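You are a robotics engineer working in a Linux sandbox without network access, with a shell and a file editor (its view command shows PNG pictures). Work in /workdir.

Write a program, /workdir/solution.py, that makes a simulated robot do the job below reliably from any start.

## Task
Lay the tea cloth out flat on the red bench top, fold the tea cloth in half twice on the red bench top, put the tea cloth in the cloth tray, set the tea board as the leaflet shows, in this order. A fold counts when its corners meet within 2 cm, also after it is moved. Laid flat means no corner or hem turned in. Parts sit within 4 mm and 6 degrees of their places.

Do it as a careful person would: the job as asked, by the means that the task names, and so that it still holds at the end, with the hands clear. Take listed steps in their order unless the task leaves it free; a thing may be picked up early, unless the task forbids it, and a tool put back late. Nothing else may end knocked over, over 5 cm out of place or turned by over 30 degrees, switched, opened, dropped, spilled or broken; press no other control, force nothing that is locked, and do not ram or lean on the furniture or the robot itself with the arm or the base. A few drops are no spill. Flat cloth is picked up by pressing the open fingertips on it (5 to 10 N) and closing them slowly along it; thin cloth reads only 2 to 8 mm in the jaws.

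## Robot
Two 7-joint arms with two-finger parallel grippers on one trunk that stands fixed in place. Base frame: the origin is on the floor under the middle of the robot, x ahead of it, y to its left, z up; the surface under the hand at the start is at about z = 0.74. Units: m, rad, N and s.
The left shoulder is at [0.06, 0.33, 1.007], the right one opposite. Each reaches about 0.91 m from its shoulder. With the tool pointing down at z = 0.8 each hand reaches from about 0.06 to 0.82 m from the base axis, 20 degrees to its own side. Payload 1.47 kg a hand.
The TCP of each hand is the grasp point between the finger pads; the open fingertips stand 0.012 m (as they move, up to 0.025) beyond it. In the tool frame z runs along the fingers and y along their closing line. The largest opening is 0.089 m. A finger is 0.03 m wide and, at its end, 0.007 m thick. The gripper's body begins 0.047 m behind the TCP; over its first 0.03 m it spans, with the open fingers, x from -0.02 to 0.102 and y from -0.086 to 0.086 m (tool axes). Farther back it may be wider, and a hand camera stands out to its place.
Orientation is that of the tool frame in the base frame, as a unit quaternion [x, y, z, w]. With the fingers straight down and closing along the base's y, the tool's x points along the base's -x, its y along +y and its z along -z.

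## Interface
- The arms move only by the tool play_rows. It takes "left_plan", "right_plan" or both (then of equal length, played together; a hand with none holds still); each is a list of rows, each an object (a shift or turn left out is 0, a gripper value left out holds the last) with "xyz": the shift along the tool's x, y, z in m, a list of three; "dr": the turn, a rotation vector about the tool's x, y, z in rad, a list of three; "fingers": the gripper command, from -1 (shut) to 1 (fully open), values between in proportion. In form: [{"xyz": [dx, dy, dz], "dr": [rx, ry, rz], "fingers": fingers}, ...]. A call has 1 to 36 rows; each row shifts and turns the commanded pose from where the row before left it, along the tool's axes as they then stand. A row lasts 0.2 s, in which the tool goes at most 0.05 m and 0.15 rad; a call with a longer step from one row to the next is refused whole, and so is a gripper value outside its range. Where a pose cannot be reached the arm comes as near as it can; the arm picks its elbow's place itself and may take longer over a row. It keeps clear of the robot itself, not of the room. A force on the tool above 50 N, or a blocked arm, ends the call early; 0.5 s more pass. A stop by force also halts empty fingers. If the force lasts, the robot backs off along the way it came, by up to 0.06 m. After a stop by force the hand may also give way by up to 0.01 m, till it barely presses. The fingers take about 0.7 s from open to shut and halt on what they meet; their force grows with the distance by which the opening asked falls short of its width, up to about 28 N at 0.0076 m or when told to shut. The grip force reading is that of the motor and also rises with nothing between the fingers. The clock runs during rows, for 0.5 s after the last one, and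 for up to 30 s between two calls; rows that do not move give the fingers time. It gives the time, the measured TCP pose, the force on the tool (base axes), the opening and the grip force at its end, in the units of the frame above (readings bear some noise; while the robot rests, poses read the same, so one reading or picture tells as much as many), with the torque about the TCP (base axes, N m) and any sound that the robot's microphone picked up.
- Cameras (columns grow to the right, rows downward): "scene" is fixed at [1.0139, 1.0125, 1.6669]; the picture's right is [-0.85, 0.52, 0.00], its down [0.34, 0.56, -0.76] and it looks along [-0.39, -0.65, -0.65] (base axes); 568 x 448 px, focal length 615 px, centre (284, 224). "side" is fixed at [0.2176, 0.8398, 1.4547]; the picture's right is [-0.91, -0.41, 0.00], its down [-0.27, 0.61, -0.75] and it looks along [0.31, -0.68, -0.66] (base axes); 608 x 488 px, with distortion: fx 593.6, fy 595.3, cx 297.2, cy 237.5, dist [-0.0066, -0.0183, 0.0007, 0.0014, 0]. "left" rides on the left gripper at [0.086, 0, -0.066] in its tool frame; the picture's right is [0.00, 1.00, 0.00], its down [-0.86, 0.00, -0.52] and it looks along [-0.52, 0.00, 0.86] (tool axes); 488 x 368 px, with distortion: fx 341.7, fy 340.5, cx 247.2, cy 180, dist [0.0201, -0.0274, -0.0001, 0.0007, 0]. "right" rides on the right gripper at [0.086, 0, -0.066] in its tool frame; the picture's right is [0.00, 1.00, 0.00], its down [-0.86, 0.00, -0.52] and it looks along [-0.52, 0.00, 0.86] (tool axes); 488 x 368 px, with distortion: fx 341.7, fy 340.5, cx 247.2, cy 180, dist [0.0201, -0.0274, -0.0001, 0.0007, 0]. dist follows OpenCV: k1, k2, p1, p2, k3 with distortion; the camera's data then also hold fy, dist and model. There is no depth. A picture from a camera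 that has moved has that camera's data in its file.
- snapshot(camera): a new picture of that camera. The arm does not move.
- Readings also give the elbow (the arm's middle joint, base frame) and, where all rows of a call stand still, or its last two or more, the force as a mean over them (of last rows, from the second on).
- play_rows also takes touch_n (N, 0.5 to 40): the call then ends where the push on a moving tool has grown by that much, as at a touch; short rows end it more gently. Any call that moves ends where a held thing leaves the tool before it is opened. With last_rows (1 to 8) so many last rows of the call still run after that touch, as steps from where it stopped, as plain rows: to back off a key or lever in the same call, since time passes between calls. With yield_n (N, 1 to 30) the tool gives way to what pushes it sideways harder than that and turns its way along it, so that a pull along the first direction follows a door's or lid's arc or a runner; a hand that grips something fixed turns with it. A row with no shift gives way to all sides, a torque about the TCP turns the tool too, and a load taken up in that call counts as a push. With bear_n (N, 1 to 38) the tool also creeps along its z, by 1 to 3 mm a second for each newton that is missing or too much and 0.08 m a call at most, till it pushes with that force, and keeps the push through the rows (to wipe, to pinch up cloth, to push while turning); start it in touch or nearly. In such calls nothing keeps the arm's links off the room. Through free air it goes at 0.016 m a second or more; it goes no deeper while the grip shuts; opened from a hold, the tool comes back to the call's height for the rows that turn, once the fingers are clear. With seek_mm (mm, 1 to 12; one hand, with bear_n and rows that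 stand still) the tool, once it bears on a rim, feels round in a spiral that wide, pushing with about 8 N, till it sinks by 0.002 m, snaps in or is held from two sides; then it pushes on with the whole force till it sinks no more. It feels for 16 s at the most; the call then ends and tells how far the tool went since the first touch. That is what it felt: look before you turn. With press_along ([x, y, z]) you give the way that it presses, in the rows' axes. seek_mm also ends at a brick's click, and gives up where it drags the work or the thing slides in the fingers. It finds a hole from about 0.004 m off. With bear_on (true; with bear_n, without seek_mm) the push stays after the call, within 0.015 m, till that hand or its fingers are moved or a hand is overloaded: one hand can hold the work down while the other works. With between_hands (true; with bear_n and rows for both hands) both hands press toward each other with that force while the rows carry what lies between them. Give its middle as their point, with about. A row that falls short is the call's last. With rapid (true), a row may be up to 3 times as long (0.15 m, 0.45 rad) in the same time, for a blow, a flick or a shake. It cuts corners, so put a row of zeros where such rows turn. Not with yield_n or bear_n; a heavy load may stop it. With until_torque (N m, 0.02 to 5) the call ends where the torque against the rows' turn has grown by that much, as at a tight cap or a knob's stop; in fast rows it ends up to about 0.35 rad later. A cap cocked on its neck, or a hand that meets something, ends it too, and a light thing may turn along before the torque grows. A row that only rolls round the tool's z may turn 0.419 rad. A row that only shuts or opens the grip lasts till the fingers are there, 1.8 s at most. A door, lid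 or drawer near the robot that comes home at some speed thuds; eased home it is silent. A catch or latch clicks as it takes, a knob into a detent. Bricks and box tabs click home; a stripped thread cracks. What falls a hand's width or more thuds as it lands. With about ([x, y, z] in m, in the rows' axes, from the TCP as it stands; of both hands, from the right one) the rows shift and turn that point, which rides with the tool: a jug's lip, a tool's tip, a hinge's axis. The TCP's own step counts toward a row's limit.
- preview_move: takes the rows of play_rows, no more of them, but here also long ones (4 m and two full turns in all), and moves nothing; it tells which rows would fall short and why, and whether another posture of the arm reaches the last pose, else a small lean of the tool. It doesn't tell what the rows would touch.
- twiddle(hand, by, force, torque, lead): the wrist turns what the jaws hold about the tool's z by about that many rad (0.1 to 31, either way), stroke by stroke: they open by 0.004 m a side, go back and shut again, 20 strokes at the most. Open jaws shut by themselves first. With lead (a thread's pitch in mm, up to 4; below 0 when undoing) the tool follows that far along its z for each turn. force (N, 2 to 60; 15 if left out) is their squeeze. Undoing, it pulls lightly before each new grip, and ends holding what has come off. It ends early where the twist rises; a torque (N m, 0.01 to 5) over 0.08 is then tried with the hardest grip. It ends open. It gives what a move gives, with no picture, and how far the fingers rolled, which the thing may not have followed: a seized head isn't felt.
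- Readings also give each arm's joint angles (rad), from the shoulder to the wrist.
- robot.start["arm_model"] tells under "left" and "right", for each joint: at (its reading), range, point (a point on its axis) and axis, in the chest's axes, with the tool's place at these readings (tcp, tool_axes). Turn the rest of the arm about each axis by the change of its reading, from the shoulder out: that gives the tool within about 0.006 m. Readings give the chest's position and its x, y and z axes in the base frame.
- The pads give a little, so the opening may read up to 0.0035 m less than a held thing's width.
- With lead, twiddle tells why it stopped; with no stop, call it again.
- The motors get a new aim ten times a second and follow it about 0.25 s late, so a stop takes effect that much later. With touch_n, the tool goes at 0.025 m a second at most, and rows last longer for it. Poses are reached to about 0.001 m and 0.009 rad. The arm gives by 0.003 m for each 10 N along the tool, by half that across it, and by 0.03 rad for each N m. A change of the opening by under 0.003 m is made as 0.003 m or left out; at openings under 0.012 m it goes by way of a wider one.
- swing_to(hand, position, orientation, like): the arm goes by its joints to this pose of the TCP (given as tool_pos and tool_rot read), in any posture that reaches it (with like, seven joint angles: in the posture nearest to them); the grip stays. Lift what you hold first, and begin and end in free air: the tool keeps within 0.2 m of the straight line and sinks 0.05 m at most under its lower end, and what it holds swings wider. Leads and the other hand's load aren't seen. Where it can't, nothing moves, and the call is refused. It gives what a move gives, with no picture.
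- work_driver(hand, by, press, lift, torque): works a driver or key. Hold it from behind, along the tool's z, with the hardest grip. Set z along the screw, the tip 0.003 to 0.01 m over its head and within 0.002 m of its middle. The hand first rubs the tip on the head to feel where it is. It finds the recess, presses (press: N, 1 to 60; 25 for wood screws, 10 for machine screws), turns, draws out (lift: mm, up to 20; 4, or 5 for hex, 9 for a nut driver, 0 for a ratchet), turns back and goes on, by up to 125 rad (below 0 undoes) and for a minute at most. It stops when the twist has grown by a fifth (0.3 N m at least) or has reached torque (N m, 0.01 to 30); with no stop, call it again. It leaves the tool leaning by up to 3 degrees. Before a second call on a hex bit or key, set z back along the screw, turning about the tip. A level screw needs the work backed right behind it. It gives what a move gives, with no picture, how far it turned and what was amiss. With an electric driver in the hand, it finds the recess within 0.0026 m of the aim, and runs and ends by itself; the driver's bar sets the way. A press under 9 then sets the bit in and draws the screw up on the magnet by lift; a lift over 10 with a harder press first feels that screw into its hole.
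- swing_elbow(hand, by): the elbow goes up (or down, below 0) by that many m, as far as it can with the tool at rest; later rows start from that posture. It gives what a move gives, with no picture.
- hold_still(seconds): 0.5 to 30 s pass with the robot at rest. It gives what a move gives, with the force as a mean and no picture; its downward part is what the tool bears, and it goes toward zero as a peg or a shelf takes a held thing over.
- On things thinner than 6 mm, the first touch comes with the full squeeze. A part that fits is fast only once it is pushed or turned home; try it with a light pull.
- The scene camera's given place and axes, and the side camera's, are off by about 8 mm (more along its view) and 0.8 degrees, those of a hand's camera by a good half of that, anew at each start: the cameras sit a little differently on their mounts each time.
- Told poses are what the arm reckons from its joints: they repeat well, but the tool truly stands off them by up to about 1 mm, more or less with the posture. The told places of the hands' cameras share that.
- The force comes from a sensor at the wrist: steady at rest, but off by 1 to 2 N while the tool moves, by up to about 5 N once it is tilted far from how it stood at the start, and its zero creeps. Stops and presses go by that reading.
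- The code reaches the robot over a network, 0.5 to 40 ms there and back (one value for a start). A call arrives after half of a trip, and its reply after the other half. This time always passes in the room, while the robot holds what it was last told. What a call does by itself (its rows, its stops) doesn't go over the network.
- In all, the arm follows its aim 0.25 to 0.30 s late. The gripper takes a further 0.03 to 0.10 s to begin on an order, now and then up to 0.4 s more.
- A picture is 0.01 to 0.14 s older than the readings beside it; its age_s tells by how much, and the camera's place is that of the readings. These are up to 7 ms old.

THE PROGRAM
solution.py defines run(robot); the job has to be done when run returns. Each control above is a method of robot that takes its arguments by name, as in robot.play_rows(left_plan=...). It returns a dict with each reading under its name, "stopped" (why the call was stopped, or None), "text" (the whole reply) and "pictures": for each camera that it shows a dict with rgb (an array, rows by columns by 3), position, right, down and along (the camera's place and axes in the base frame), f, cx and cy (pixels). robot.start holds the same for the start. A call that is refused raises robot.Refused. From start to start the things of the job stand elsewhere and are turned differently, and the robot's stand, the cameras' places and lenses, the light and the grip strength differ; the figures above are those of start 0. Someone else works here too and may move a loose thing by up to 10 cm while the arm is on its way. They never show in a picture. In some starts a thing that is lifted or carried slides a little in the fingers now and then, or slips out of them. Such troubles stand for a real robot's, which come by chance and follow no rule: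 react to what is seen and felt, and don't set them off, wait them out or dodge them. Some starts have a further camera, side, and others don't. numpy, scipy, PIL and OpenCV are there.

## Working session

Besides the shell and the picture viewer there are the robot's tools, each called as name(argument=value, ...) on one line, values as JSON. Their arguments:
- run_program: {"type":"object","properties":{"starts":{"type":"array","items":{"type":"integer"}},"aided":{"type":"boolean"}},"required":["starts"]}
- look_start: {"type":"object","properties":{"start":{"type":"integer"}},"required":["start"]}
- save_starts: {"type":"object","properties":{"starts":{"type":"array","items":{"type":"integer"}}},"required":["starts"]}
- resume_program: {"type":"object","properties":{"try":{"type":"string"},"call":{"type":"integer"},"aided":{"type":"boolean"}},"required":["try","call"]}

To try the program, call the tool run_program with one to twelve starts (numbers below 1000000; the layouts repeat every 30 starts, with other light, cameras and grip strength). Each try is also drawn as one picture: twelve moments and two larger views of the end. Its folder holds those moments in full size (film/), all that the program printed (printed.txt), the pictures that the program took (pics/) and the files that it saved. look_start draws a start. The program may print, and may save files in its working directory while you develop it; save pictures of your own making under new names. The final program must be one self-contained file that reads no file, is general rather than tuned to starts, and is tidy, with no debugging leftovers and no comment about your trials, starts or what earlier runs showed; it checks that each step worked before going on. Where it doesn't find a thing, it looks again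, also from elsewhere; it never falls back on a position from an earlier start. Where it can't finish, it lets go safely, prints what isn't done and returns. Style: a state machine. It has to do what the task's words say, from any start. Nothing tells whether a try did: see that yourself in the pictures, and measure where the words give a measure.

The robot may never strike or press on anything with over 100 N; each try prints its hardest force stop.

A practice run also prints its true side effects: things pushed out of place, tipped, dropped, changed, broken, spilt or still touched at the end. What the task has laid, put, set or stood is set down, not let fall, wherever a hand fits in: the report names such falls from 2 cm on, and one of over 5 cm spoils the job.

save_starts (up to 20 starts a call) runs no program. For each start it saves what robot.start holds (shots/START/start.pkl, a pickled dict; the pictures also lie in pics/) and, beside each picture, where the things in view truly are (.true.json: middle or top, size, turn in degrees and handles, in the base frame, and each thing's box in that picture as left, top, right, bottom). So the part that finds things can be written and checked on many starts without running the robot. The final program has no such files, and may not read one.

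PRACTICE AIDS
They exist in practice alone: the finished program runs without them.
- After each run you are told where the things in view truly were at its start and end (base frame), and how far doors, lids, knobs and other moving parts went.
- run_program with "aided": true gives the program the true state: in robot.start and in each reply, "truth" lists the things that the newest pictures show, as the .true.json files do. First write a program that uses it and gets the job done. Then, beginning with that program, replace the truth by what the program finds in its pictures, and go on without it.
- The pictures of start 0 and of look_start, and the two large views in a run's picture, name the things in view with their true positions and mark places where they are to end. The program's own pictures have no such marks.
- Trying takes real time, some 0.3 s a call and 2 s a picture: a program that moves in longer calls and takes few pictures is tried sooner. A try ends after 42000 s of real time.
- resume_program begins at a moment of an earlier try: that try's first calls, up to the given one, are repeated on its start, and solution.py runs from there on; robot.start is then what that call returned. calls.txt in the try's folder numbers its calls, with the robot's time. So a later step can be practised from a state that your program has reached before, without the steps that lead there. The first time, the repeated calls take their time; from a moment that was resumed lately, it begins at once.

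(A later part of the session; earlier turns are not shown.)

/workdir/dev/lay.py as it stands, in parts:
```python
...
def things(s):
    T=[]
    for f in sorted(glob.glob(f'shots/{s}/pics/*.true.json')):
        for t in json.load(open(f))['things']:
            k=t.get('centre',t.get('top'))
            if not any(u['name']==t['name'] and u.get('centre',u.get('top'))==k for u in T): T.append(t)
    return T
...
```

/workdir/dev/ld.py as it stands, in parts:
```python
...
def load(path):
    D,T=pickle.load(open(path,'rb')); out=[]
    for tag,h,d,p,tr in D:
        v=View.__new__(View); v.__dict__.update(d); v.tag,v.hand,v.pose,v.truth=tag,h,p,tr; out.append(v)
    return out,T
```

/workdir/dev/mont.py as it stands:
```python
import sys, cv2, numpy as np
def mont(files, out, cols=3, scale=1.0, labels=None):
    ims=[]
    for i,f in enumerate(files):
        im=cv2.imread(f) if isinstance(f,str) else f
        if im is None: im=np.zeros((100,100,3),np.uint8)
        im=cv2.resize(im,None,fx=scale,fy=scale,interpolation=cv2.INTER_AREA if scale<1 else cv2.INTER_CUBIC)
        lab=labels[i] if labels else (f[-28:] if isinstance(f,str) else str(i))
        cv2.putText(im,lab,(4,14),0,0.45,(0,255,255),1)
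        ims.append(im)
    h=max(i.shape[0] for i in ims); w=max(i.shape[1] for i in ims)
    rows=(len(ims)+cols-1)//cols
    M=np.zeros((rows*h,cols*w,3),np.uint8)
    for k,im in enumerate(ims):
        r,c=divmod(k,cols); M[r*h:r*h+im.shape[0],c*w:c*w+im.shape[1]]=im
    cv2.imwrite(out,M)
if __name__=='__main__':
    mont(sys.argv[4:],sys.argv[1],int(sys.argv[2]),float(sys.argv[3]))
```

View /workdir/view/a.png

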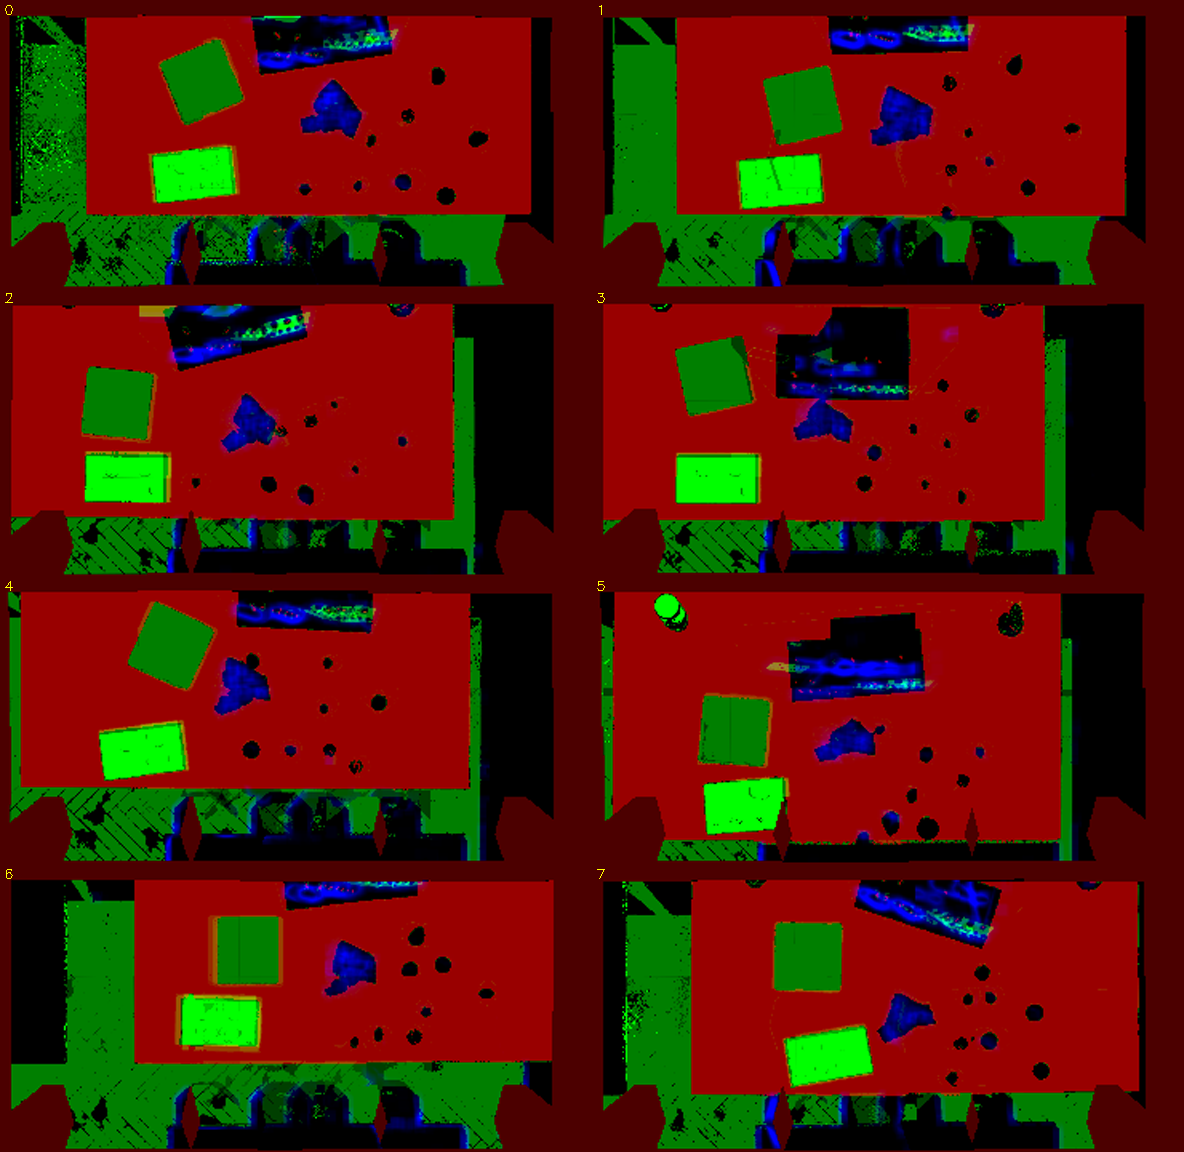

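```bash
cd /workdir; python3 - <<'E'
import pickle,sys
sys.path.insert(0,'dev')
s=pickle.load(open('shots/0/start.pkl','rb'))
m=s['arm_model']['left']
print(m if not isinstance(m,dict) else {k:v for k,v in m.items()})
from lay import things
for i in range(30):
    T=things(i); b=[t for t in T if t['name']=='tea board']; r=[t for t in T if t['name']=='red bench top']
    print(i,b and (b[0]['centre'][:2],b[0]['yaw']),r and r[0]['yaw'],end=' | ')
E
ls runs/017_start3; grep -l SLIP runs/*/log.txt; grep -h -A1 SLIP runs/*/log.txt
```

```text
{'at': [1.494, -0.55973, -1.08507, 2.1094, -0.50353, 1.34582, -2.53893], 'range': [[-3.05433, 3.05433], [-2.02458, 2.05949], [-3.05433, 3.05433], [-0.05236, 3.15905], [-3.05433, 3.05433], [-1.65806, 3.10669], [-3.05433, 3.05433]], 'point': [[0.06, 0.33, 0.0], [0.06, 0.33, 0.0], [0.0481, 0.4851, 0.2483], [0.096, 0.4679, 0.2613], [0.4048, 0.3011, 0.2516], [0.4048, 0.3011, 0.2516], [0.4676, 0.2581, 0.1546]], 'axis': [[0.0, 0.0, -1.0], [0.9971, 0.0767, 0.0], [0.0407, -0.5293, -0.8474], [0.4081, 0.783, -0.4695], [-0.8038, 0.5519, 0.2219], [0.5663, 0.8242, 0.0012], [-0.0017, -0.0003, 1.0]], 'slides': [False, False, False, False, False, False, False], 'tcp': [0.4679, 0.2582, 0.0049], 'tool_axes': [[-1.0, -0.0007, -0.0017], [-0.0007, 1.0, 0.0003], [0.0017, 0.0003, -1.0]]}
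0 ([0.428, 0.399], -85.0) -90.0 | 1 ([0.4, 0.598], -91.0) -90.0 | 2 ([0.299, 0.61], -94.0) -90.0 | 3 ([0.407, 0.604], -90.0) -90.0 | 4 ([0.334, 0.207], 79.0) -90.0 | 5 ([0.405, 0.591], -94.0) -90.0 | 6 ([0.491, 0.565], -93.0) -90.0 | 7 ([0.45, 0.727], -90.0) -90.0 | 8 ([0.349, 0.399], -97.0) -90.0 | 9 ([0.442, 0.287], -98.0) -90.0 | 10 ([0.349, 0.358], 84.0) -90.0 | 11 ([0.44, 0.548], -83.0) -90.0 | 12 ([0.384, 0.574], -97.0) -90.0 | 13 ([0.383, 0.517], -97.0) -90.0 | 14 ([0.371, 0.356], -89.0) -90.0 | 15 ([0.288, 0.514], -85.0) -90.0 | 16 ([0.423, 0.496], -90.0) -90.0 | 17 ([0.452, 0.388], -84.0) -90.0 | 18 ([0.502, 0.312], -92.0) -90.0 | 19 ([0.434, 0.589], -85.0) -90.0 | 20 ([0.444, 0.588], -83.0) -90.0 | 21 ([0.359, 0.46], -88.0) -90.0 | 22 ([0.397, 0.424], -87.0) -90.0 | 23 ([0.349, 0.627], -93.0) -90.0 | 24 ([0.38, 0.402], -89.0) -90.0 | 25 ([0.38, 0.41], -88.0) -90.0 | 26 ([0.396, 0.25], -81.0) -90.0 | 27 ([0.342, 0.6], -86.0) -90.0 | 28 ([0.369, 0.37], -89.0) -90.0 | 29 ([0.399, 0.239], -94.0) -90.0 | calls.txt
film
film.png
log.txt
o01.png
o02.png
o03.png
o04.png
o05.png
o06.png
pics
printed.txt
solution.py
tip1.pkl
tip2.pkl
tip3.pkl
world.pkl
runs/017_start3/log.txt
SLIP .0757 a move was stopped: stopped in row 3 (left hand): the held thing left the tool; the commanded pose is now the measured one [ .486  .116  .858  2.665  .002 -.   ]
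{'name': 'brewing pot' 'centre': [.492 .116 .771] 'size': [.058 .057 .062] 'yaw': -89.0 'tilt': 0 'foot_top_z': [.74 .802]}
```

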